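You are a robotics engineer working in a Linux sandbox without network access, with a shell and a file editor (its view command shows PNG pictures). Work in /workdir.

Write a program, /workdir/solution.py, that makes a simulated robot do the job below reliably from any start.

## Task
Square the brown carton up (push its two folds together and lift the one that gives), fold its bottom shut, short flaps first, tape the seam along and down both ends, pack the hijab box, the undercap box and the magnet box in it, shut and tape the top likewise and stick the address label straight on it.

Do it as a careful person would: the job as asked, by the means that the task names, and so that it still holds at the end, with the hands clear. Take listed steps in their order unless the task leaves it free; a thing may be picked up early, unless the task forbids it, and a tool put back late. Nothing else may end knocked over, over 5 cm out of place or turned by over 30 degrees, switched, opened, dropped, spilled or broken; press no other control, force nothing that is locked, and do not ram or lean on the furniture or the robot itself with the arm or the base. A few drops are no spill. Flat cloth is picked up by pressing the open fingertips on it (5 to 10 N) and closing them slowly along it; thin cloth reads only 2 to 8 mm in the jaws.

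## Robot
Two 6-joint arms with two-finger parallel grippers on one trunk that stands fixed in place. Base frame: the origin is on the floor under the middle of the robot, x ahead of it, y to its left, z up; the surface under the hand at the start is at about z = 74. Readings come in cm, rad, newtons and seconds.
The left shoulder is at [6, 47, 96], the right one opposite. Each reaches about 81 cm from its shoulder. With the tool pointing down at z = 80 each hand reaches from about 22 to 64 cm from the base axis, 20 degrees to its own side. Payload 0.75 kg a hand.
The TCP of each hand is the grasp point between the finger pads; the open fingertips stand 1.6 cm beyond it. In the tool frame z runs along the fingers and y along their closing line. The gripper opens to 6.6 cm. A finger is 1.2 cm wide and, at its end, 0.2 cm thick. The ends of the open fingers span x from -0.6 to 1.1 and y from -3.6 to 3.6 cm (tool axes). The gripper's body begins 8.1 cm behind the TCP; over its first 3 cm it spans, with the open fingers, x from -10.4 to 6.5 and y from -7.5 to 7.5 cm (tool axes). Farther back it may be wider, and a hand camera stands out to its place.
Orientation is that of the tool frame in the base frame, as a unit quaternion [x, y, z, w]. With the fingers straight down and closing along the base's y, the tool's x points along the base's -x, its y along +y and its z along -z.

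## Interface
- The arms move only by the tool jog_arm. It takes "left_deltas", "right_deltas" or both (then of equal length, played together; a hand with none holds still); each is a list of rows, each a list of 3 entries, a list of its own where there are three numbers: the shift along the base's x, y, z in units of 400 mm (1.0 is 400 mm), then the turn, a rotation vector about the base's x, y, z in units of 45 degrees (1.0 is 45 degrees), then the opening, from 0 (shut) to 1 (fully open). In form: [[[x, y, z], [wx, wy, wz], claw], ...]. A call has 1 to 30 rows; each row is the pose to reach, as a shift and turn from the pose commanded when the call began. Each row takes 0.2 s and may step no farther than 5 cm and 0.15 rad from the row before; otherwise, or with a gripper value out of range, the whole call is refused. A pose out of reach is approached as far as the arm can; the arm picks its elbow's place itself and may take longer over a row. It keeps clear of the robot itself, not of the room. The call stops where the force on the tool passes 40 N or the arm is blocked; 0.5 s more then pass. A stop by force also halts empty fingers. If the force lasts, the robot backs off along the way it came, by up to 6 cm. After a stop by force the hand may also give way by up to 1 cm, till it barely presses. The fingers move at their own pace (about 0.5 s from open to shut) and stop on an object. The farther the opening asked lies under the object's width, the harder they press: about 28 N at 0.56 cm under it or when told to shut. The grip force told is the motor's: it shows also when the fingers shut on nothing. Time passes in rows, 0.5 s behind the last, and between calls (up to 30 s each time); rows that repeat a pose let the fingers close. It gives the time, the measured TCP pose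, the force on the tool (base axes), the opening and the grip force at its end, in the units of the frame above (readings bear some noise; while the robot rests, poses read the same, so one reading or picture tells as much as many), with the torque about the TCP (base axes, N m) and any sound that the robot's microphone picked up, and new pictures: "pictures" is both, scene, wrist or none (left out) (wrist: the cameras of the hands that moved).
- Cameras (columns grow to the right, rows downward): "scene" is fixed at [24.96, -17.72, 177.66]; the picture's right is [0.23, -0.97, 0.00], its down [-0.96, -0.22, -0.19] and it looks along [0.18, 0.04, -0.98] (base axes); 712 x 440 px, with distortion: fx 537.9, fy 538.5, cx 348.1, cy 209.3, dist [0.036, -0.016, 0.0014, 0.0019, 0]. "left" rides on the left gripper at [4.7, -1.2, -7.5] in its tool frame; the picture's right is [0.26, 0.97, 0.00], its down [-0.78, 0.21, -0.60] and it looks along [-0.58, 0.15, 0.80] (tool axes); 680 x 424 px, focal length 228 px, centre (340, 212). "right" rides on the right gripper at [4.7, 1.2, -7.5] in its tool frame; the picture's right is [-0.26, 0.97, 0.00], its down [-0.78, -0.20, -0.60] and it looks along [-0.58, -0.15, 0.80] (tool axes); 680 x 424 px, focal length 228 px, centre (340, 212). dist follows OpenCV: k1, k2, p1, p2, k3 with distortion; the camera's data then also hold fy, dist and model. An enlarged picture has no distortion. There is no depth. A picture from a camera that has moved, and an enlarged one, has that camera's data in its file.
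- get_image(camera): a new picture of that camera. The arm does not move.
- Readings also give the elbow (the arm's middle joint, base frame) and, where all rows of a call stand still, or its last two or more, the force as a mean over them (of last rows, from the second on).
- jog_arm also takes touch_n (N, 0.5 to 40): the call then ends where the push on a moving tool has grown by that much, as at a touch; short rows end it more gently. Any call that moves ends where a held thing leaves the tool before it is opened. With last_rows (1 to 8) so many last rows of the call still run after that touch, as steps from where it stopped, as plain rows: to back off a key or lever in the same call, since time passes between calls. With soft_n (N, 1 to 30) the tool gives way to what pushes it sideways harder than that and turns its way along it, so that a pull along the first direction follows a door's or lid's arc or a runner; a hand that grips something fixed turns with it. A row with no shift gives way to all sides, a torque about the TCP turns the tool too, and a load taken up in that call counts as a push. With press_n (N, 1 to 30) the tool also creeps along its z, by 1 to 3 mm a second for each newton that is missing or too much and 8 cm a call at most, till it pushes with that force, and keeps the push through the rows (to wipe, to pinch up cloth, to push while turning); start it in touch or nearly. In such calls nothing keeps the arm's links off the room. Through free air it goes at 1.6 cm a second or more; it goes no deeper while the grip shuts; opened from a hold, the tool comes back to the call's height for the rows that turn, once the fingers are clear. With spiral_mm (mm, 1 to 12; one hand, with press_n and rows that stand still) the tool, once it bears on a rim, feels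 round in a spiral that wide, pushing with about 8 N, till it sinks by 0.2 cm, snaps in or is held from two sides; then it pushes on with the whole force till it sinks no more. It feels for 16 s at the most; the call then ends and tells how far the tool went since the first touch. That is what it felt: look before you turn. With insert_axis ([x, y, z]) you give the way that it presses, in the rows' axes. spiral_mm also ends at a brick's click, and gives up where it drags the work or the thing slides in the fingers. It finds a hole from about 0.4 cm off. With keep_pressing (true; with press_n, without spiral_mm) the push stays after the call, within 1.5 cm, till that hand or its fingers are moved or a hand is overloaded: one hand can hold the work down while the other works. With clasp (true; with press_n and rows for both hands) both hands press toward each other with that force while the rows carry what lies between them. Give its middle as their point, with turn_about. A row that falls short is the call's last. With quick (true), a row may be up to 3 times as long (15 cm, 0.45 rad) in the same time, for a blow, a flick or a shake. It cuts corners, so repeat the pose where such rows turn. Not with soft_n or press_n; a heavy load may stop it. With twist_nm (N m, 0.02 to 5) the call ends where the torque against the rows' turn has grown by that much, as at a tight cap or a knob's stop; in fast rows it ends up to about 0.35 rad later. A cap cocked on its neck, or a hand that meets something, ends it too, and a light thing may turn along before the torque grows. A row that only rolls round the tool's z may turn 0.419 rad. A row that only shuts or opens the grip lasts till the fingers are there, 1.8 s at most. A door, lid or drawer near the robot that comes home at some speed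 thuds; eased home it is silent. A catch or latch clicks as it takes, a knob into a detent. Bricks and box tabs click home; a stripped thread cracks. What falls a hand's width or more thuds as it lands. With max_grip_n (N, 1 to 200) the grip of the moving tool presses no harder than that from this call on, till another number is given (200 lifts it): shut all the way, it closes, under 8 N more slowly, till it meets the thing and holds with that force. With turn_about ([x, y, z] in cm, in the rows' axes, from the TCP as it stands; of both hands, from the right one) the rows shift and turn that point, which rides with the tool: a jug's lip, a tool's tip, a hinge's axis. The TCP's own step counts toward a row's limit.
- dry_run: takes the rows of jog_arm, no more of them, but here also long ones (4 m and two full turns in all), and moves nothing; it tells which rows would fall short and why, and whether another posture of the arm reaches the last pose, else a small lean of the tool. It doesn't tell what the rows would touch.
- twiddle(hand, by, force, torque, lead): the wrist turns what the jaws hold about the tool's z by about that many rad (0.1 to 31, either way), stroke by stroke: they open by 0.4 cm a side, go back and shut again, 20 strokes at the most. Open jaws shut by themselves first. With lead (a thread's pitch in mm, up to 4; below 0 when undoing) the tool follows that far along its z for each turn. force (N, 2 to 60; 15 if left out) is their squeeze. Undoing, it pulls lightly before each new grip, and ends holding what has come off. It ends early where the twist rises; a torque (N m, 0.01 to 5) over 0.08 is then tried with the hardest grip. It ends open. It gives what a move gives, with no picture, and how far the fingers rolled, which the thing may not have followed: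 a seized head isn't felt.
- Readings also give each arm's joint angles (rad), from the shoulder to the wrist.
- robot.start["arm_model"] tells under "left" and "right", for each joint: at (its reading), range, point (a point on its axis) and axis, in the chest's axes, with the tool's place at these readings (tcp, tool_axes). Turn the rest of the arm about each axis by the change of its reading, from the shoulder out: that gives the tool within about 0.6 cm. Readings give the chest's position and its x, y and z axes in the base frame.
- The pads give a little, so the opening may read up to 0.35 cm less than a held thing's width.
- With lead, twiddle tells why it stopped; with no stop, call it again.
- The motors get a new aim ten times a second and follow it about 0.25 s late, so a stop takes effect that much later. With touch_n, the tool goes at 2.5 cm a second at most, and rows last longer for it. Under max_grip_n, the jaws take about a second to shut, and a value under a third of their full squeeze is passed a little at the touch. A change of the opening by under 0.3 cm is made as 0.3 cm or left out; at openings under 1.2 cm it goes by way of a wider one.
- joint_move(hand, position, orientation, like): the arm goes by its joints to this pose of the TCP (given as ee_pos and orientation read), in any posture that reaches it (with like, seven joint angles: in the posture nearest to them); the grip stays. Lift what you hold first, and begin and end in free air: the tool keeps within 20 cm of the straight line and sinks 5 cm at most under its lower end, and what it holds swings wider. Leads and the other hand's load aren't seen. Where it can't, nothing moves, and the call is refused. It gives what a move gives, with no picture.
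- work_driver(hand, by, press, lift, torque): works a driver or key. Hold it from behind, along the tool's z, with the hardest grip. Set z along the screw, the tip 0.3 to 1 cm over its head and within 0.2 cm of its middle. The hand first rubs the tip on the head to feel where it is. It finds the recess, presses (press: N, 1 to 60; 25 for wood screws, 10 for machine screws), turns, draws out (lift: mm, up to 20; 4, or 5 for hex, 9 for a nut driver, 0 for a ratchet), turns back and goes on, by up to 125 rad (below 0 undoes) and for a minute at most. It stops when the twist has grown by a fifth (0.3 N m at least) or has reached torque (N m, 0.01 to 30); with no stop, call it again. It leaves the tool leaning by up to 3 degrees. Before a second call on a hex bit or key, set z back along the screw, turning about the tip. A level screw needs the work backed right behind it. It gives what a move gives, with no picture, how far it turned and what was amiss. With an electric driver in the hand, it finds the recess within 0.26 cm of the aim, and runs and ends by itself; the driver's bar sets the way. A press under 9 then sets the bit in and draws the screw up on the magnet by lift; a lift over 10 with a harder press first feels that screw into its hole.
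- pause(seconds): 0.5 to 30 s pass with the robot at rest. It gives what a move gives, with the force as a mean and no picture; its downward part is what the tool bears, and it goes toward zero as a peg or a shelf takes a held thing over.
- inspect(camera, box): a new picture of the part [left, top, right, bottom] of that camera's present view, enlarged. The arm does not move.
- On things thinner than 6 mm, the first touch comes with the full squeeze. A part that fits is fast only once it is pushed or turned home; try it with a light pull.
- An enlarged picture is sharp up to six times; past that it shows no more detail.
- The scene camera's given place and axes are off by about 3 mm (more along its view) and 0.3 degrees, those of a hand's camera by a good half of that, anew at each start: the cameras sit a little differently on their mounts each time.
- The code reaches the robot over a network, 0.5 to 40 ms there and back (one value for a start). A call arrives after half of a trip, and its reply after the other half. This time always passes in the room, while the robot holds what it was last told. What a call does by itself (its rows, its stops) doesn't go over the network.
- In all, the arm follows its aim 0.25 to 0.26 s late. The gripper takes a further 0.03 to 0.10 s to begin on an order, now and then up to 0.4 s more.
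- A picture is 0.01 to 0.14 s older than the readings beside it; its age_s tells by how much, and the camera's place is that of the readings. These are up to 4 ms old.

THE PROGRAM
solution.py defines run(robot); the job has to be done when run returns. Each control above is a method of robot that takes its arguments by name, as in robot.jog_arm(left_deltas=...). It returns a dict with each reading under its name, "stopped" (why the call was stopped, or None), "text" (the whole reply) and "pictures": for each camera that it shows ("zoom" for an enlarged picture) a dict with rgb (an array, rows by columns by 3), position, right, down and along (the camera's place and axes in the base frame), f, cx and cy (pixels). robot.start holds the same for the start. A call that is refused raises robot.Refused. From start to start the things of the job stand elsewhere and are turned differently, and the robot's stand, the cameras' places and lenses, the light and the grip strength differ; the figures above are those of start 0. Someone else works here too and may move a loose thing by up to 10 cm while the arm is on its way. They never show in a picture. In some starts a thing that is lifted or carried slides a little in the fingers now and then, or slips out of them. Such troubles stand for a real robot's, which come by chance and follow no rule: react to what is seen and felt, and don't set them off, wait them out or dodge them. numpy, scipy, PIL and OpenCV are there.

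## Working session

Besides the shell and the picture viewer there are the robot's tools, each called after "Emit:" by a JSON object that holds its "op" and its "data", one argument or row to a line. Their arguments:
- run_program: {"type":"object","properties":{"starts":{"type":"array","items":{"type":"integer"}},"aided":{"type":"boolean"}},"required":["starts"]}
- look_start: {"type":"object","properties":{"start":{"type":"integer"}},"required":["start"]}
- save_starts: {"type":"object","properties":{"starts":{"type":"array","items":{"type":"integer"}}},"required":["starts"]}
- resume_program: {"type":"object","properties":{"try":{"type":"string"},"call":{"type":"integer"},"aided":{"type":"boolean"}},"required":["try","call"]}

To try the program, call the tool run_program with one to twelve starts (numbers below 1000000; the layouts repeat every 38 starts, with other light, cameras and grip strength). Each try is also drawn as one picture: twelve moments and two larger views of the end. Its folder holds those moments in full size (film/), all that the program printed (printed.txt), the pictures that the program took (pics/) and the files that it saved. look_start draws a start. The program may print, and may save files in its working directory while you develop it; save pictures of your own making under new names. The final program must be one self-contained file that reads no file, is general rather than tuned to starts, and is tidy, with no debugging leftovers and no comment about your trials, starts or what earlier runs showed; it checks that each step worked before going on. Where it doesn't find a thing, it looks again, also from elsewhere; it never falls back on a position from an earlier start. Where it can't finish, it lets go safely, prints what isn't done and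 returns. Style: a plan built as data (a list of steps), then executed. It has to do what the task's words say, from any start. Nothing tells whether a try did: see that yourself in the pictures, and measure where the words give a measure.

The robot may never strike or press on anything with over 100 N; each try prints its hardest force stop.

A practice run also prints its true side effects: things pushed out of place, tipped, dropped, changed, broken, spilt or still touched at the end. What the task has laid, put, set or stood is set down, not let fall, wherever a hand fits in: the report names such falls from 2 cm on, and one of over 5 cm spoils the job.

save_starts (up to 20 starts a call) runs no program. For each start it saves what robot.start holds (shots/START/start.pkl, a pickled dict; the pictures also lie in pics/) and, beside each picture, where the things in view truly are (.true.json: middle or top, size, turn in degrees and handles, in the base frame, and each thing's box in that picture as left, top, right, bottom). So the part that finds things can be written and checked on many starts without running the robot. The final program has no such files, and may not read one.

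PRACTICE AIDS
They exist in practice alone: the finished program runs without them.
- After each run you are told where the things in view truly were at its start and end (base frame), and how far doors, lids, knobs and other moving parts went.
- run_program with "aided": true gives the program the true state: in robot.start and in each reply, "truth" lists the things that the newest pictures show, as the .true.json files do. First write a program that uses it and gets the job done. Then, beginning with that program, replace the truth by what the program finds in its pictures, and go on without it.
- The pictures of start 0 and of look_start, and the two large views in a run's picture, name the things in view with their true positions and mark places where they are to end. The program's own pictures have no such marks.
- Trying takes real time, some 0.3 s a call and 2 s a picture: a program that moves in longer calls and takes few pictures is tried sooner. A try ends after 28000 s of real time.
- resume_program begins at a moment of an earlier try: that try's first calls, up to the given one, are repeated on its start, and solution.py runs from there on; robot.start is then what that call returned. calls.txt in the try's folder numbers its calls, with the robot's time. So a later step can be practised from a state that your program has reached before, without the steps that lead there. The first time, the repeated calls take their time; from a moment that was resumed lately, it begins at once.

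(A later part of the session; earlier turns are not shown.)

```bash
cd /workdir; cat src/10_geometry.py src/20_arms.py
```

```text
"""Makes up a carton, packs three boxes in it, tapes it shut and labels it.

The job is the list PLAN at the end of this file. Lengths are in cm, forces in newtons, and
angles in degrees except for joint angles. Everything is in the robot's base frame.
"""
import copy
import itertools
import math
import re
from collections import namedtuple
from functools import partial

import cv2
import numpy as np
from scipy import ndimage, spatial
from scipy.spatial.transform import Rotation

# --------------------------------------------------------------------------------------------
# Geometry
# --------------------------------------------------------------------------------------------

X, Y, Z = np.eye(3)
ZERO = np.zeros(3)
TABLE = 74.0


class Trouble(Exception):
    """A step did not go as planned."""


def vec(*values):
    return np.array(values, float)


def norm(v):
    return float(np.linalg.norm(v))


def unit(v):
    return np.asarray(v, float) / norm(v)


def sin_cos(degrees):
    return math.sin(math.radians(degrees)), math.cos(math.radians(degrees))


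def heading(degrees):
    sin, cos = sin_cos(degrees)
    return vec(cos, sin, 0)


def bearing(v):
    return math.degrees(math.atan2(v[1], v[0]))


def wrap(angle, period=360):
    return (angle + period / 2) % period - period / 2


def matrix(rotation_vector):
    return Rotation.from_rotvec(rotation_vector).as_matrix()


def rotvec(R):
    return Rotation.from_matrix(R).as_rotvec()


def turn(axis, degrees):
    return matrix(unit(axis) * math.radians(degrees))


def lean(direction, tilt, roll=0):
    """Tool axes with the fingers tilted from straight down toward a level direction.

    Without roll the fingers close across that direction and the camera hangs below them.
    """
    sin, cos = sin_cos(tilt)
    z, y = sin * direction - cos * Z, np.cross(Z, direction)
    return np.column_stack([np.cross(y, z), y, z]) @ turn(Z, roll)


class Place(namedtuple('Place', 'x y yaw')):
    """Where a thing stands on the table. Its length lies along u, and n points across it."""

    @property
    def u(self):
        return heading(self.yaw)

    @property
    def n(self):
        return heading(self.yaw + 90)

    @property
    def axes(self):
        return np.column_stack([self.u, self.n, Z])

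    def at(self, along=0.0, across=0.0, up=0.0):
        return vec(self.x, self.y, TABLE) + self.axes @ (along, across, up)

    def world(self, points):
        return self.at() + np.asarray(points) @ self.axes.T

    def local(self, points):
        return (np.asarray(points) - self.at()) @ self.axes

    def shifted(self, along=0.0, across=0.0):
        return Place(*self.at(along, across)[:2], self.yaw)

    def both_ways(self):
        return [self, self._replace(yaw=wrap(self.yaw + 180))]

    def toward(self, other, share):
        return Place(*(a + (b - a) * share for a, b in zip(self, other)))

    def near(self, other, distance, angle, period=180):
        return (norm(self.at() - other.at()) <= distance
                and abs(wrap(self.yaw - other.yaw, period)) <= angle)


# --------------------------------------------------------------------------------------------
# The arms
# --------------------------------------------------------------------------------------------

TIP = 1.6
OPENING = 6.6
SHOULDER = {'left': vec(6, 47, 96), 'right': vec(6, -47, 96)}
MIRROR = {'left': -1, 'right': 1}
UPPER_ARM, FOREARM, WRIST_TO_TCP = vec(6, 0, 30), 30.0, 20.0
ARM_LENGTH = norm(UPPER_ARM) + FOREARM
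JOINT_LOW = vec(-3.05, -1.81, 0.035, -3.05, -1.83, -3.05)
JOINT_HIGH = vec(3.05, 1.22, 3.10, 3.05, 2.19, 3.05)
WRIST_BEND = 4
FOLDED, FOLDED_LOW = vec(0.1, -0.35, 2.0), vec(0.15, -0.1, 2.25)
RAISED = vec(-0.35, 1.3)

# The joints are soft: their stiffness (N cm/rad), how far friction and gravity leave them behind
# their command (rad), and how uncertain the torques are that follow from this (N cm).
STIFFNESS = vec(6000, 26500, 22700, 1200, 4000, 1000)
DRAG = vec(2.2, 10, 6, 3.5, 4, 3) / 1000
SAG = vec(0.5, -6, -3.5, 0, 0, 0) / 1000
TORQUE_NOISE = vec(15, 250, 140, 6, 15, 5)

# A pose of the TCP, the opening (0 to 1) and the force to exert there. None keeps what was.
Pose = namedtuple('Pose', 'p R grip push', defaults=(None,) * 4)


def tip_at(point, R, grip=None, push=None):
    return Pose(point - TIP * R[:, 2], R, grip, push)


def moved(pose, shift):
    return pose._replace(p=pose.p + shift)


def about_z(angle):
    sin, cos = math.sin(angle), math.cos(angle)
    return np.array([[cos, -sin, 0], [sin, cos, 0], [0, 0, 1]])


def about_y(angle):
    sin, cos = math.sin(angle), math.cos(angle)
    return np.array([[cos, 0, sin], [0, 1, 0], [-sin, 0, cos]])


def chain(hand, q):
    """The TCP's pose at these joint angles, with each joint's axis and a point on it."""
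    side, shoulder = MIRROR[hand], SHOULDER[hand]
    base = about_z(side * q[0])
    elbow = shoulder + base @ about_y(q[1]) @ UPPER_ARM
    forearm = base @ about_y(q[1] + q[2])
    wrist = elbow + FOREARM * forearm[:, 2]
    rolled = forearm @ about_z(side * q[3])
    R = rolled @ about_y(q[4]) @ about_z(side * q[5])
    axes = [side * Z, base[:, 1], base[:, 1], side * forearm[:, 2], rolled[:, 1], side * R[:, 2]]
    points = [shoulder, shoulder, elbow, wrist, wrist, wrist]
    return Pose(wrist + WRIST_TO_TCP * R[:, 2], R), np.array(axes), np.array(points)


def jacobian(hand, q, point=ZERO):
    """How a point of the tool (tool axes) moves and turns with the joints."""
    pose, axes, points = chain(hand, q)
    return np.vstack([np.cross(axes, pose.p + pose.R @ point - points).T, axes.T])


def slack(hand, pose):
    """How much farther the arm could stretch at this pose."""
    return ARM_LENGTH - norm(pose.p - WRIST_TO_TCP * pose.R[:, 2] - SHOULDER[hand])


def within_reach(hand, pose, spare):
    """The pose, drawn toward the shoulder if the arm could not stretch that much farther."""
    inward = unit(SHOULDER[hand] - pose.p + WRIST_TO_TCP * pose.R[:, 2])
    return moved(pose, max(0.0, spare - slack(hand, pose)) * inward)


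def postures(hand, pose):
    """The joint angles for a pose, with the wrist bent one way and the other."""
    wrist = pose.p - WRIST_TO_TCP * pose.R[:, 2] - SHOULDER[hand]
    upper, crook = norm(UPPER_ARM), math.atan2(UPPER_ARM[0], UPPER_ARM[2])
    swing, side = math.atan2(wrist[1], wrist[0]), MIRROR[hand]
    bend = math.acos(min(1.0, (wrist @ wrist - upper ** 2 - FOREARM ** 2) / (2 * upper * FOREARM)))
    lift = (math.atan2(norm(wrist[:2]), wrist[2]) - crook
            - math.atan2(FOREARM * math.sin(bend), upper + FOREARM * math.cos(bend)))
    M = (about_z(swing) @ about_y(lift + bend + crook)).T @ pose.R
    roll, spin = math.atan2(M[1, 2], M[0, 2]), math.atan2(M[2, 1], -M[2, 0])
    pitch = math.acos(min(1.0, max(-1.0, M[2, 2])))
    return [vec(side * swing, lift, bend + crook, side * wrap(roll + half, math.tau), sign * pitch,
                side * wrap(spin + half, math.tau)) for sign, half in ((1, 0), (-1, math.pi))]


def posture_near(hand, pose, near):
    options = postures(hand, pose)
    for q in options:
        q[3::2] = near[3::2] + wrap(q[3::2] - near[3::2], math.tau)
    return min(options, key=lambda q: np.abs(q - near).sum())


def blend(a, b, share):
    R = matrix(share * rotvec(b.R @ a.R.T)) @ a.R
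    push = None if a.push is None or b.push is None else a.push + share * (b.push - a.push)
    return Pose(a.p + share * (b.p - a.p), R, b.grip, push)


def steps_between(a, b, length, angle):
    return max(1, math.ceil(max(norm(b.p - a.p) / length, norm(rotvec(b.R @ a.R.T)) / angle) - 1e-6))


def best_posture(hand, path):
    """The posture to begin a path in, and how easily the arm follows it (over 0 if it can)."""
    poses = [path[0]]
    for a, b in zip(path, path[1:]):
        count = steps_between(a, b, 6, 0.2)
        poses += [blend(a, b, (i + 1) / count) for i in range(count)]
    reach = (min(slack(hand, pose) for pose in poses) - 3.5) / 10
    options = []
    for first in postures(hand, path[0]):
        Q = np.array(list(itertools.accumulate(poses, lambda q, pose: posture_near(hand, pose, q),
                                               initial=first)))
        margin = min((Q - JOINT_LOW).min(), (JOINT_HIGH - Q).min(),
                     (Q[:, WRIST_BEND] * np.sign(first[WRIST_BEND])).min() - 0.1) - 0.08
        options.append((min(margin, 0.4) - 0.04 * np.abs(Q[:, 3]).mean(), margin, first))
    _, margin, first = max(options, key=lambda option: option[0])
    return first, min(reach, margin)


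class Arm:
    """One arm: where it is meant to be, what it is told, and where it is."""

    def __init__(self, hand, reading):
        self.hand, self.offsets = hand, np.zeros(6)
        self.empty()
        self.relax()
        self.read(reading)
        self.restart(min(1.0, self.opening / OPENING))

    def empty(self):
        self.carry(TIP * Z, 0.0, ZERO, np.zeros((0, 3)))

    def carry(self, point, weight, centre, extent):
        """Notes the held thing: where it works, its weight and centre, and its outer points."""
        self.point, self.weight, self.centre, self.extent = point, weight, centre, extent

    def read(self, reading):
        self.reported = Pose(vec(*reading[self.hand + '_ee_pos']),
                             Rotation.from_quat(reading[self.hand + '_orientation']).as_matrix())
        self.motors = posture_near(self.hand, self.reported,
                                   np.delete(reading[self.hand + '_joint angles'], 2))
        self.opening = reading[self.hand + '_opening']

    @property
    def joints(self):
        return self.motors + self.offsets

    @property
    def pose(self):
        return chain(self.hand, self.joints)[0]

    def restart(self, grip):
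        """Takes the measured pose as the commanded one, as the robot does after a stop."""
        self.told, self.goal = self.reported, self.pose._replace(grip=grip, push=ZERO)
        self.q, self.drag = self.joints, np.zeros(6)

    def relax(self):
        """Forgets the corrections that were made to the commands."""
        self.bias, self.trim = SAG, np.zeros(6)

    def _holding_torque(self, q):
        return self.weight * jacobian(self.hand, q, self.centre)[2]

    def aim(self, goal):
        """The command that brings the soft arm to a goal and makes it push there."""
        q = posture_near(self.hand, goal, self.q)
        self.drag = np.clip(self.drag + (q - self.q) / 0.003, -1, 1)
        self.q, self.goal = q, goal
        torque = goal.push @ jacobian(self.hand, q, self.point)[:3] + self._holding_torque(q)
        lead = DRAG * (1 + self.weight / 12) * self.drag + self.bias + torque / STIFFNESS
        motors = chain(self.hand, q - self.offsets)[0]
        lead = self.trim + jacobian(self.hand, q - self.offsets) @ lead
        return within_reach(self.hand, Pose(motors.p + lead[:3], matrix(lead[3:]) @ motors.R, goal.grip), 2)

    def at(self, place, R, grip=None, push=None):
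        """The pose that puts the working point at a place."""
        return Pose(place - R @ self.point, R, grip, push)

    def place(self):
        """Where the working point is."""
        return self.pose.p + self.pose.R @ self.point

    def lag(self):
        """How far the working point is short of its goal."""
        return self.goal.p + self.goal.R @ self.point - self.place()

    def correct(self):
        """Takes up what the arm falls short by in free air."""
        shift = np.clip(self.goal.p - self.pose.p, -1.5, 1.5)
        twist = np.clip(rotvec(self.goal.R @ self.pose.R.T), -0.06, 0.06)
        self.trim = self.trim + 0.8 * np.r_[shift, twist]

    def force(self, free=None):
        """The force on the working point, from how far the joints yield.

        free is a direction in which the force is known to be small.
        """
        q, told = self.joints, posture_near(self.hand, self.told, self.motors)
        yielded = self.motors - told + SAG + DRAG * self.drag
        torque = (STIFFNESS * yielded + self._holding_torque(q)) / TORQUE_NOISE
        lever = jacobian(self.hand, q, self.point)[:3].T / TORQUE_NOISE[:, None]
        if free is not None:
            lever, torque = np.vstack([lever, free / 1.5]), np.r_[torque, 0]
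        return np.linalg.lstsq(lever, torque, rcond=None)[0]

    def give(self, direction):
        """How far the working point yields to one newton."""
        lever = direction @ jacobian(self.hand, self.q, self.point)[:3]
        return float((lever ** 2 / STIFFNESS).sum())


def hand_points(grip):
    """Points on the outside of a hand (tool axes): fingers, rail, camera, bracket and wrist."""
    half = grip * OPENING / 2
    points = [(x * (0.6 + 0.34 * back), y * min(half + 0.2 + 0.5 * back, 6.5), TIP - back)
              for back in (0, 1.2, 2.5, 4, 6.5) for x in (-1, 0, 1) for y in (-1, 1)]
    points += [(x, y, z) for x in (-2, 2) for y in (-7.5, -4, 0, 4, 7.5) for z in (-8.1, -11.1)]
    points += [(x, y, z) for x in (-10.4, -7) for y in (-2.2, 2.2) for z in (-8.1, -12)]
    points += [(6.5, y, z) for y in (-2.5, 0, 2.5) for z in (-6.8, -9.5)]
    points += [(x, y, z) for x in (-3.5, 3.5) for y in (-3.5, 3.5) for z in (-15, -19, -23)]
    return np.array(points, float)


def outer_points(pose, extent=np.zeros((0, 3))):
    return pose.p + np.vstack([hand_points(pose.grip), extent]) @ pose.R.T


def sweep(hand, start, end, lift):
    """Poses along a straight line of the joints, with the arm raised in between."""
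    shares = np.linspace(0, 1, 8 + math.ceil(np.abs(end - start).sum() / 0.02))[:, None]
    line = start + shares * (end - start)
    line[:, 1:3] += lift * np.clip(5 * np.minimum(shares, 1 - shares), 0, 1) * (RAISED - line[:, 1:3])
    poses = [chain(hand, q)[0] for q in line]
    kept = poses[:1]
    for pose, following in zip(poses[1:], poses[2:]):
        if steps_between(kept[-1], following, 4.4, 0.135) > 1:
            kept.append(pose)
    return kept[1:] + poses[-1:]


def flipping_posture(arm, rolls):
    """Where an arm bends its wrist over. A heavy thing hangs straight down there, near the table."""
    side = np.sign(arm.q[WRIST_BEND])
    if arm.weight > 2:
        return np.r_[FOLDED_LOW, 0, 0.15 * side, 0]
    return np.r_[FOLDED, rolls[3], 0.3 * side, rolls[5]]


class Body:
    """Both arms, moved together."""

    def __init__(self, robot, room):
        self.robot, self.room = robot, room
        self.left, self.right = self.arms = Arm('left', robot.start), Arm('right', robot.start)
        self.heard = ''

    def _take(self, reading):
        self.heard += ''.join(line for line in reading['text'].splitlines() if line.startswith('heard'))
        for arm in self.arms:
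            arm.read(reading)

    def _jog(self, commands, options):
        rows = {arm.hand + '_deltas': [[((c.p - arm.told.p) / 40).tolist(),
                                        (rotvec(c.R @ arm.told.R.T) / (math.pi / 4)).tolist(),
                                        float(np.clip(c.grip, 0, 1))] for c in path]
                for arm, path in commands.items()}
        reading = self.robot.jog_arm(**rows, **options)
        self._take(reading)
        for arm, path in commands.items():
            arm.told = path[-1]
        if reading['stopped'] or 'out of reach' in reading['text']:
            for arm in self.arms if reading['stopped'] else commands:
                arm.restart(arm.goal.grip)
            return reading['stopped'] or 'a pose was out of reach'
        return None

    def move(self, waypoints, speed=4.0, spin=0.12, hold=0, may_stop=False, **options):
        """Follows straight lines through waypoints, each a pose for every arm that moves.

        speed and spin are cm and rad to a row. Tells whether the arms got to the end.
        """
        arms = list(waypoints[0])
        last, goals = {arm: arm.goal for arm in arms}, []
        for waypoint in waypoints:
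            full = {arm: Pose(*(old if new is None else new
                                for old, new in zip(last[arm], waypoint[arm]))) for arm in arms}
            count = max(max(steps_between(last[arm], full[arm], speed, spin),
                            math.ceil(norm(full[arm].push - last[arm].push) / 2.5)) for arm in arms)
            goals += [{arm: blend(last[arm], full[arm], (i + 1) / count) for arm in arms}
                      for i in range(count)]
            last = full
        goals += [last] * hold
        self.heard = ''
        while goals:
            commands, rows = {arm: [arm.told] for arm in arms}, []
            while goals and len(rows) < 25 and all(
                    norm(rotvec(goals[0][arm].R @ arm.told.R.T)) < 2.7 for arm in arms):
                aims = {arm: arm.aim(goal) for arm, goal in goals[0].items()}
                count = max(steps_between(commands[arm][-1], aims[arm], 4.9, 0.148) for arm in arms)
                rows += [goals.pop(0)] * count
                for arm, path in commands.items():
                    path += [blend(path[-1], aims[arm], (i + 1) / count) for i in range(count)]
            why = self._jog({arm: path[1:] for arm, path in commands.items()}, options)
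            lost = re.search(r'row (\d+) \((\w+) hand\): the held thing left', why or '')
            if lost and not len(getattr(self, lost[2]).extent):
                # The open fingers have only come off something that they touched.
                goals = rows[int(lost[1]) - 1:] + goals
            elif why and may_stop:
                return False
            elif why:
                raise Trouble(f'the arm stopped ({why})')
        return True

    def go(self, arm, *poses, **options):
        return self.move([{arm: pose} for pose in poses], **options)

    def shift(self, arm, by, **options):
        return self.go(arm, Pose(arm.goal.p + by), **options)

    def wait(self, seconds):
        self._take(self.robot.pause(seconds=seconds))

    def settle(self, *arms, times=1):
        """Brings arms that are in free air onto their goals."""
        for _ in range(times):
            for arm in arms:
                arm.correct()
            self.move([{arm: Pose() for arm in arms}])
        for arm in arms:
            arm.correct()

    def touch_down(self, arms, depth, step):
        """Lowers the hands step by step, each until it bears on something."""
        for _ in range(round(depth / step)):
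            free = [arm for arm in arms if arm.lag()[2] > -0.38]
            if free:
                self.move([{arm: Pose(arm.goal.p - step * Z) for arm in free}])

    def level(self, arm, tolerance=0.06):
        """Works the arm through its friction to just the height of its goal."""
        for _ in range(8):
            short = arm.goal.p[2] - arm.pose.p[2]
            if abs(short) < tolerance:
                return
            change = np.r_[np.linalg.solve(jacobian(arm.hand, arm.q)[:3, :3], short * Z), ZERO]
            reverses = (change * arm.drag < 0) & (np.abs(change) > 0.001)
            arm.drag = np.where(reverses, np.sign(change) / 2, arm.drag)
            arm.bias = arm.bias + change
            self.go(arm, Pose())

    def flip_wrist(self, arm):
        """Bends a nearly straight wrist over to its other side, which jogging cannot do."""
        q = arm.q - arm.offsets
        q[WRIST_BEND] *= -1
        pose = chain(arm.hand, q)[0]
        reading = self.robot.joint_move(hand=arm.hand, position=pose.p.tolist(),
                                        orientation=Rotation.from_matrix(pose.R).as_quat().tolist(),
                                        like=np.insert(q, 2, 0).tolist())
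        self._take(reading)
        arm.restart(arm.goal.grip)
        if reading['stopped']:
            raise Trouble(f"the arm stopped ({reading['stopped']})")
        arm.told = pose

    def _route(self, arm, end, grip):
        """The lowest sweep to a posture that keeps the hand and its load clear of the room."""
        def clearance(pose):
            points = outer_points(pose._replace(grip=grip), arm.extent)
            return min(self.room.clearance(points), points[:, 2].min() - TABLE)

        wanted = np.clip(0.8 * min(clearance(arm.goal), clearance(chain(arm.hand, end)[0])), 1, 3)
        routes = []
        for lift in (0, 0.15, 0.3, 0.5, 0.8):
            poses = sweep(arm.hand, arm.q, end, lift)
            lacking = sum(max(0.0, wanted - clearance(pose)) for pose in poses)
            routes.append((lacking + lift, poses))
            if not lacking:
                break
        return [pose._replace(grip=grip, push=ZERO) for pose in min(routes, key=lambda r: r[0])[1]]

    def _sweep(self, ends, grips):
        routes = {arm: self._route(arm, end, grips[arm]) for arm, end in ends.items()}
        for arm in ends:
            arm.relax()
        self.move([{arm: route[min(i, len(route) - 1)] for arm, route in routes.items()}
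                   for i in range(max(map(len, routes.values())))], speed=4.5, spin=0.14)

    def travel(self, waypoints):
        """Swings the arms through free air to the first waypoint, in postures that suit them all."""
        ends, grips, folded = {}, {}, {}
        for arm, first in waypoints[0].items():
            ends[arm], ease = best_posture(arm.hand, [waypoint[arm] for waypoint in waypoints])
            if ease < -0.2:
                raise Trouble(f'the {arm.hand} arm cannot reach that')
            grips[arm] = arm.goal.grip if first.grip is None else first.grip
            bend = arm.q[WRIST_BEND]
            if bend * ends[arm][WRIST_BEND] < 0:
                folded[arm] = flipping_posture(arm, ends[arm] if bend > 0 else arm.q)
        if folded:
            self._sweep(folded, grips)
        for arm in folded:
            self.flip_wrist(arm)
        self._sweep(ends, grips)
        for arm, end in ends.items():
            if np.abs(arm.joints - end).max() > 0.5:
                raise Trouble(f'the {arm.hand} arm took another posture')
            arm.correct()

    def reach(self, arm, *poses):
        self.travel([{arm: pose} for pose in poses])


Block = namedtuple('Block', 'place length width height')


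def block_distance(block, points):
    local = block.place.local(points)
    beyond = np.stack([np.abs(local[..., 0]) - block.length / 2,
                       np.abs(local[..., 1]) - block.width / 2, local[..., 2] - block.height], -1)
    return np.linalg.norm(np.maximum(beyond, 0), axis=-1) + np.minimum(beyond.max(axis=-1), 0)


class Room:
    """What stands in the hands' way: known things as blocks, and other clutter as maps."""

    CORNER, CELLS, CELL = vec(15, -85), (150, 300), 0.5
    LOW, TALL = 4.5, 30.0

    def __init__(self):
        self.blocks = {'platform': Block(Place(0, 0, 0), 42, 140, 10.5)}
        self.edge = 25.0
        self.clutter, self.free = {}, np.zeros(self.CELLS)

    def cells(self):
        index = np.moveaxis(np.indices(self.CELLS), 0, -1)
        return np.dstack([self.CORNER + self.CELL * index, np.full(self.CELLS, TABLE)])

    def chart(self, low, tall, free):
        """Takes the cells that hold low or tall clutter, and those that are free."""
        self.clutter = {height: self.CELL * ndimage.distance_transform_edt(~mask)
                        for height, mask in ((self.LOW, low), (self.TALL, tall)) if mask.any()}
        self.free = self.CELL * ndimage.distance_transform_edt(free)

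    def _read(self, chart, points):
        index = np.moveaxis((points[..., :2] - self.CORNER) / self.CELL, -1, 0)
        return ndimage.map_coordinates(chart, index, order=1, mode='nearest')

    def elbow_room(self, points):
        """How far points lie inside the free part of the table."""
        return self._read(self.free, points)

    def distances(self, points, without=()):
        """How far points are from everything on the table but the things named."""
        found = [np.hypot(self._read(chart, points), np.maximum(points[..., 2] - TABLE - height, 0))
                 for height, chart in self.clutter.items()]
        found += [block_distance(block, points) for name, block in self.blocks.items()
                  if name not in without]
        return np.min(found, axis=0)

    def clearance(self, points, without=()):
        return float(self.distances(points, without).min())
```

```bash
cd /workdir; cat src/40_job.py src/90_plan.py; cat dev/r5.py; cat dev/full.py; cat build.py; ls dev
```

```text
# --------------------------------------------------------------------------------------------
# Looking around
# --------------------------------------------------------------------------------------------

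WORK_AREA = grid((30, 62), (-58, 32), TABLE + 3, 4).reshape(-1, 3)


def shadow(hand, pose, eye, points):
    """The share of the points that an arm at this pose hides from the eye."""
    _, _, joints = chain(hand, postures(hand, pose)[0])
    parts = [(a + (b - a) * share, 5.5) for a, b in ((joints[1], joints[2]), (joints[2], joints[3]))
             for share in (0.25, 0.5, 0.75, 1)]
    parts += [(pose.p - back * pose.R[:, 2], radius) for back, radius in ((2, 5), (10, 10))]
    rays = (points - eye) / np.linalg.norm(points - eye, axis=1, keepdims=True)
    return np.any([np.linalg.norm(np.cross(rays, centre - eye), axis=1) < radius
                   for centre, radius in parts], axis=0).mean()


def rest_pose(hand, eye, points):
    """A high pose near the shoulder from which the arm hides the least of the points."""
    def pose(swing):
        way = heading(MIRROR[hand] * swing)
        return tip_at(SHOULDER[hand] + 25 * way + 9 * Z, lean(way, 0))

    return pose(min((25, 10, -10, -35, -60, -85, 55, 85), key=lambda swing:
                    shadow(hand, pose(swing), eye, points) + abs(swing - 25) / 5000))


def camera_pose(hand, eye, target, top):
    """The pose that puts a hand's camera at eye, looking at target, its fingers toward top."""
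    side = MIRROR[hand]
    right, along = unit((-0.26 * side, 0.97, 0)), unit((-0.58, -0.15 * side, 0.8))
    sight = unit(target - eye)
    across = unit(np.cross(top, sight))
    R = (np.column_stack([across, np.cross(sight, across), sight])
         @ np.array([right, np.cross(along, right), along]))
    R = matrix(rotvec(R))
    return Pose(eye - R @ (4.7, 1.2 * side, -7.5), R)


def fingertip_offset(view, pose):
    """How far the tip of the shut fingers is seen from where the readings put it, or None."""
    tip, (x, _, z) = pose.p + TIP * pose.R[:, 2], pose.R.T
    sight = unit(tip - view.eye)
    ahead = unit(z - (z @ sight) * sight)
    aside = np.cross(sight, ahead)
    patch = grid((-4.5, 3), (-3.5, 3.5), 0, 0.05)
    grey = np.maximum(view.robot(), view.likeness(GREY))
    grey = view.sample(grey, tip + patch[..., :1] * ahead + patch[..., 1:2] * aside) > 0.5
    labels, _ = ndimage.label(ndimage.binary_opening(grey, np.ones((5, 5))))
    finger = patch[np.isin(labels, labels[0][labels[0] > 0])]
    if not len(finger) or finger[:, 0].max() > 2.5:
        return None
    end = finger[:, 0].max()
    last = finger[finger[:, 0] > end - 1.0]
    if np.ptp(last[:, 1]) > 2.6:
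        return None
    return (end + 0.3 - 0.6 * abs(x @ ahead)) * ahead + last[:, 1].mean() * aside


class Job:
    """The robot, and what it knows about the things on the table."""

    def __init__(self, robot):
        self.robot, self.room = robot, Room()
        self.body = Body(robot, self.room)
        self.left, self.right = self.body.arms
        self.camera_error = (ZERO, ZERO)
        self.scene = View(robot.start['pictures']['scene'])
        self.carton = self.gun = self.label = self.rim = self.flaps = None
        self.squaring = self.standing = self.flipping = self.held = self.gun_hold = self.gun_home = None
        self.boxes = {}

    def look(self):
        self.scene = View(self.robot.get_image(camera='scene')['pictures']['scene'], *self.camera_error)
        return self.scene

    def zoom(self, point, radius):
        """An enlarged scene picture round a point."""
        size = self.scene.size
        half = np.minimum(radius * self.scene.scale(point) * size / size[1], size / 2)
        middle = np.clip(self.scene.project(point), half, size - half)
        box = np.r_[middle - half, middle + half].round().astype(int).tolist()
        picture = self.robot.inspect(camera='scene', box=box)['pictures']['zoom']
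        return View(picture, *self.camera_error, self.scene.balance)

    def wrist_view(self, arm):
        picture = self.robot.get_image(camera=arm.hand)['pictures'][arm.hand]
        twist, eye = arm.pose.R @ arm.reported.R.T, vec(*picture['position'])
        return View(picture, arm.pose.p + twist @ (eye - arm.reported.p) - eye, rotvec(twist))

    def seen_hold(self, arm, hold, faces, colour, reach, swing):
        """The TCP's pose in the axes of a held thing that may have slid between the fingers, or None."""
        upended = turn(X, 90)
        view = self.wrist_view(arm).seen_from(arm.pose.p, arm.pose.R @ hold.R.T @ upended)
        slid, score = Edges(view, colour).fit([(face - hold.p) @ upended for face in faces],
                                              Place(0, 0, 0), reach, swing)
        back = upended @ slid.axes.T @ upended.T
        return Pose(hold.p + upended @ slid.local(TABLE * Z), back @ hold.R) if score > 0.25 else None

    def stand_clear(self, points=WORK_AREA, arms=None):
        """Takes the arms out of the scene camera's sight of the points."""
        rests = {arm: rest_pose(arm.hand, self.scene.eye, points) for arm in arms or self.body.arms}
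        rests = {arm: pose for arm, pose in rests.items() if norm(pose.p - arm.goal.p) > 0.5}
        if rests:
            self.body.travel([rests])

    def views(self, point, radius, wide=False):
        """Ever new views of a part of the table: from the scene camera, then from a hand."""
        self.stand_clear(point + grid((-radius, radius), (-radius, radius), 0, 3).reshape(-1, 3))
        if not wide:
            yield self.zoom(point, 1.2 * radius)
        yield self.look()
        arm = self.left if point[1] > -3 else self.right
        for swing in (0, 50, -50):
            way = heading(bearing(point - SHOULDER[arm.hand]) + swing)
            poses = [camera_pose(arm.hand, point - back * way + 27 * Z, point + 6 * way, Z)
                     for back in (6, 12, 18, 24)]
            poses = [pose._replace(grip=1) for pose in poses
                     if best_posture(arm.hand, [pose])[1] > 0
                     and self.room.clearance(outer_points(pose._replace(grip=1))) > 3]
            if poses and not len(arm.extent):
                self.body.reach(arm, poses[0])
                self.body.go(arm, Pose())
                yield self.wrist_view(arm)

    def find(self, name, finder, point, radius, wide=False):
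        for view in self.views(point, radius, wide):
            found = finder(view)
            if found:
                return found
        raise Trouble(f'the {name} is not to be seen')


class Calibration:
    """A Kalman filter for the offsets of the arms' joints and the error of the scene camera."""

    JOINTS = {'left': slice(0, 6), 'right': slice(6, 12)}
    SHIFT, TWIST = slice(12, 15), slice(15, 18)

    def __init__(self):
        self.state = np.zeros(18)
        joints = np.radians([2, 1.5, 2, 4.5, 3, 2])
        self.spread = np.diag(np.r_[joints, joints, [0.35] * 3, [0.005] * 3] ** 2)
        # With the fingers straight down, the readings place the tool well.
        for hand, out in itertools.product(self.JOINTS, (25, 50)):
            q = postures(hand, Pose(SHOULDER[hand] + vec(out, 0, -18), lean(X, 0)))[0]
            rows = np.zeros((3, 18))
            rows[:, self.JOINTS[hand]] = jacobian(hand, q)[:3]
            self.update(rows / 0.35, np.zeros(3))

    def rows(self, hand, q, eye):
        """How the fingertip's place in the picture depends on the state, in units of its noise."""
        pose = chain(hand, q)[0]
        sight = pose.p + TIP * pose.R[:, 2] - eye
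        rows = np.zeros((3, 18))
        rows[:, self.JOINTS[hand]] = jacobian(hand, q, TIP * Z)[:3]
        rows[:, self.SHIFT], rows[:, self.TWIST] = -np.eye(3), np.cross(sight, np.eye(3)).T
        return (np.eye(3) - np.outer(unit(sight), unit(sight))) @ rows / 0.15

    def surprise(self, rows):
        return rows @ self.spread @ rows.T + np.eye(len(rows))

    def update(self, rows, error):
        """Takes in a measurement, unless it is too far from what was expected."""
        weight = np.linalg.inv(self.surprise(rows))
        if error @ weight @ error > 25:
            return False
        gain = self.spread @ rows.T @ weight
        self.state, self.spread = self.state + gain @ error, self.spread - gain @ rows @ self.spread
        return True


def showing_poses(job, arm):
    """Poses that show the shut fingers to the scene camera against plain wood."""
    scene, wood, options = job.scene, job.scene.likeness(WOOD), []
    around = grid((-3, 3), (-3, 3), 0, 0.4).reshape(-1, 3)
    for x, y, up, swing, tilt in itertools.product((34, 41, 48), range(-35, 26, 6), (13, 24),
                                                   (-55, -25, 0, 25, 55), (45, 68)):
        tip = vec(x, y, TABLE + up)
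        pose = tip_at(tip, lean(heading(bearing(tip - SHOULDER[arm.hand]) + swing), tilt), 0)
        q = postures(arm.hand, pose)[0]
        if (slack(arm.hand, pose) > 5 and abs(unit(tip - scene.eye) @ pose.R[:, 2]) < 0.5
                and q[WRIST_BEND] > 0.3 and best_posture(arm.hand, [pose])[1] > 0.1
                and outer_points(pose)[:, 0].max() < 56
                and scene.sample(wood, tip + around).min() > 0.5):
            options.append((pose, q))
    return options


def calibrate(job):
    """Shows the fingertips to the scene camera to learn how far the readings are off."""
    calibration = Calibration()
    for arm in job.body.arms:
        job.stand_clear()
        options, sightings = showing_poses(job, arm), 0
        for _ in range(min(9, len(options))):
            gains = [np.linalg.det(calibration.surprise(calibration.rows(arm.hand, q, job.scene.eye)))
                     for _, q in options]
            pose, _ = options.pop(int(np.argmax(gains)))
            job.body.reach(arm, pose)
            job.body.go(arm, Pose())
            view = job.zoom(pose.p, 8)
            offset = fingertip_offset(view, arm.pose)
            if offset is not None:
                sightings += calibration.update(calibration.rows(arm.hand, arm.joints, view.eye),
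                                                offset / 0.15)
            for each in job.body.arms:
                each.offsets = calibration.state[calibration.JOINTS[each.hand]]
            job.camera_error = calibration.state[calibration.SHIFT], calibration.state[calibration.TWIST]
            if sightings == 5:
                break
        if sightings < 2:
            raise Trouble(f'the scene camera does not show the {arm.hand} fingertips')


def find_flat_carton(job):
    job.carton = job.find('flat carton', lambda view: fit_flat_carton(view, Place(42, -14, -90), 16, 42),
                          vec(43, -20, TABLE), 22, wide=True)
    job.room.blocks['carton'] = Block(job.carton.shifted(WIDTH / 2), LENGTH + WIDTH, 2 * TUBE, 1.3)


def note_box(job, box, place):
    job.boxes[box] = place
    job.room.blocks[box.name] = Block(place, *box.size)


def find_box(job, box):
    if box in job.boxes:
        point, radius = job.boxes[box].at(), 16
    else:
        point, radius = vec(45, 15, TABLE), 22
    note_box(job, box, job.find(box.name, lambda view: spot_box(view, box), point, radius, wide=True))


def find_boxes(job):
    for box in job.boxes:
        find_box(job, box)


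def find_gun(job):
    guess = job.gun or Place(50, -50, 5)
    job.gun = job.find('tape gun', lambda view: fit_gun(view, guess, 16, 32) or spot_gun(view),
                       guess.at(), 18, wide=True)
    note_gun(job)


def note_gun(job):
    job.room.blocks['gun'] = Block(job.gun.shifted(6.5, -0.5), 19, 12.5, 5.8)
    job.room.blocks['gun handle'] = Block(job.gun.shifted(-8.8, -1.8), 13.5, 3.2, 4.2)


def find_label(job):
    point = job.label.at() if job.label else vec(60, 18, TABLE)
    job.label = job.find('address label', spot_label, point + FEEDER_HEIGHT * Z, 16, wide=True)
    job.room.blocks['feeder'] = Block(job.label.shifted(2.6), 12, 12, FEEDER_HEIGHT)
    job.room.blocks['label'] = Block(job.label, *LABEL_SIZE, FEEDER_HEIGHT)


def chart_table(job):
    """Finds the table's near edge, and what else stands on it."""
    job.stand_clear()
    view, room = job.look(), job.room
    cells = room.cells()
    wood = view.sample(view.likeness(WOOD), cells) > 0.5
    lanes = wood[:, (cells[0, :, 1] > -50) & (cells[0, :, 1] < 25)]
    step = ndimage.correlate1d(lanes.mean(axis=1), [-1, -1, -1, 1, 1, 1])[:50]
    room.edge = float(cells[np.argmax(step), 0, 0])
    known = np.any([hidden(block.place.local(cells), block.place.local(view.eye),
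                           cuboid((block.length + 2.5, block.width + 2.5, block.height + 0.5)))
                    for block in room.blocks.values()], axis=0)
    seen = (view.sample(view.robot(), cells, outside=1.0) < 0.3) & (cells[..., 0] > room.edge + 1)
    bare = view.sample(view.likeness(BARE_TABLE), cells) > 0.5
    clutter = ndimage.binary_closing(~bare, iterations=2) & seen & ~known
    clutter = ndimage.binary_opening(ndimage.binary_fill_holes(clutter), np.ones((3, 3)))
    clutter &= (cells[..., 1] > job.gun.y - 4) | (cells[..., 0] > job.gun.x + 20)
    free = ndimage.binary_closing(bare | known, iterations=1) & (cells[..., 0] > room.edge) & ~clutter
    sheets = ndimage.binary_closing(view.sample(view.likeness(WHITE), cells) > 0.5, iterations=3)
    room.chart(clutter, ndimage.binary_opening(sheets & clutter, iterations=6), free)


def survey(job):
    job.stand_clear()
    job.look()
    calibrate(job)
    find_flat_carton(job)
    find_gun(job)
    find_label(job)
    for box in BOXES:
        find_box(job, box)
    chart_table(job)
    job.squaring = squaring_place(job)
# --------------------------------------------------------------------------------------------
# The plan
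# --------------------------------------------------------------------------------------------

Step = namedtuple('Step', 'what action tries', defaults=(4,))

PLAN = [
    Step('find the things', survey, 2),
    Step('move the boxes out of the way', make_room, 6),
    Step('square the carton up', square_up),
    Step('stand the carton bottom up', stand_bottom_up),
    Step('fold the short bottom flaps', fold_short_flaps),
    Step('fold the long bottom flaps', fold_long_flaps),
    Step('tape the bottom', tape_seam),
    Step('see that the tape gun is back', tidy_gun_away, 2),
    Step('see that the boxes are out of the way', keep_room),
    Step('turn the carton over', turn_over),
    Step('spread the long top flaps', spread_long_flaps),
    *(Step(f'pack the {box.name}', partial(pack, box=box)) for box in BOXES),
    Step('fold the short top flaps', fold_short_flaps),
    Step('fold the long top flaps', fold_long_flaps),
    Step('tape the top', tape_seam),
    Step('see that the tape gun is back', tidy_gun_away, 2),
    Step('stick the label on', label_carton),
    Step('see that the label is straight', check_label, 2),
]


def back_off(job):
    """Takes the low hands off whatever they touch: back along the fingers, and then up."""
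    low = {arm: arm.pose._replace(push=ZERO) for arm in job.body.arms if arm.place()[2] < TABLE + 27}
    if low:
        for up, speed in ((1.5, 1.5), (13.5, 2.5)):
            job.body.move([{arm: within_reach(arm.hand, moved(pose, up * Z - 3 * pose.R[:, 2]), 6)
                            for arm, pose in low.items()}], speed=speed, may_stop=True)


def put_things_down(job):
    """Puts the tape gun or a box that a hand still holds back where it was taken from."""
    if job.gun_hold and holds_gun(job):
        put_gun_back(job)
    job.right.empty()
    job.gun_hold = None
    if job.held not in (None, 'label'):
        if holds_box(job, job.held[0]):
            set_box_down(job, *job.held)
        else:
            let_go(job)
    if job.held is None:
        job.left.empty()


def attempt(job, action):
    """Runs an action. Gives what went wrong, or None."""
    try:
        action(job)
    except (Trouble, job.robot.Refused) as trouble:
        return str(trouble)
    return None


def carry_out(job, step):
    for _ in range(step.tries):
        trouble = attempt(job, step.action)
        if trouble is None:
            return True
        print(f'Trying to {step.what}: {trouble}.')
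        for remedy in (back_off, put_things_down):
            attempt(job, remedy)
    return False


def run(robot):
    job, undone = Job(robot), list(PLAN)
    while undone and carry_out(job, undone[0]):
        undone.pop(0)
    attempt(job, Job.stand_clear)
    print('Not done: ' + '; '.join(step.what for step in undone) + '.' if undone else 'All done.')
def run(robot):
    job=load_job(robot,'122_start1','s6'); trace_roller(job,True)
    PLAN[6]=PLAN[6]._replace(tries=1)
    go_on(job,6,7)
def run(robot):
    job=Job(Proxy(robot)); trace_roller(job,False); go_on(job)
#!/usr/bin/env python3
"""build.py final | dev FILE"""
import sys,glob
src='\n\n'.join(open(f).read().rstrip('\n')+'\n' for f in sorted(glob.glob('/workdir/src/[0-9]*.py')))
if sys.argv[1]=='dev':
    src+='\n\n'+open('/workdir/dev/harness.py').read()+'\n\n'+open(sys.argv[2]).read()
open('/workdir/solution.py','w').write(src); compile(src,'solution.py','exec'); print(len(src.split('\n')),'lines')
__pycache__
crop.py
ed.py
fr.py
fr2.py
full.py
guns.json
harness.py
kin.py
layouts.py
lib0.py
lib1.py
load.py
mont.py
r1.py
r2.py
r3.py
r4.py
r5.py
r6.py
st.py
t1.py
t10.py
t11.py
t12.py
t13.py
t14.py
t15.py
t16.py
t17.py
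t18.py
t19.py
t2.py
t20.py
t21.py
t22.py
t23.py
t24.py
t25.py
t26.py
t27.py
t28.py
t29.py
t3.py
t30.py
t31.py
t32.py
t4.py
t40.py
t41.py
t42.py
t43.py
t44.py
t45.py
t5.py
t50.py
t51.py
t52.py
t53.py
t54.py
t55.py
t56.py
t57.py
t58.py
t6.py
t60.py
t7.py
t8.py
views.py
vis0.py
x_flap.py
x_gun.py
x_open.py
x_pack.py
x_tape.py
x_work.py
```

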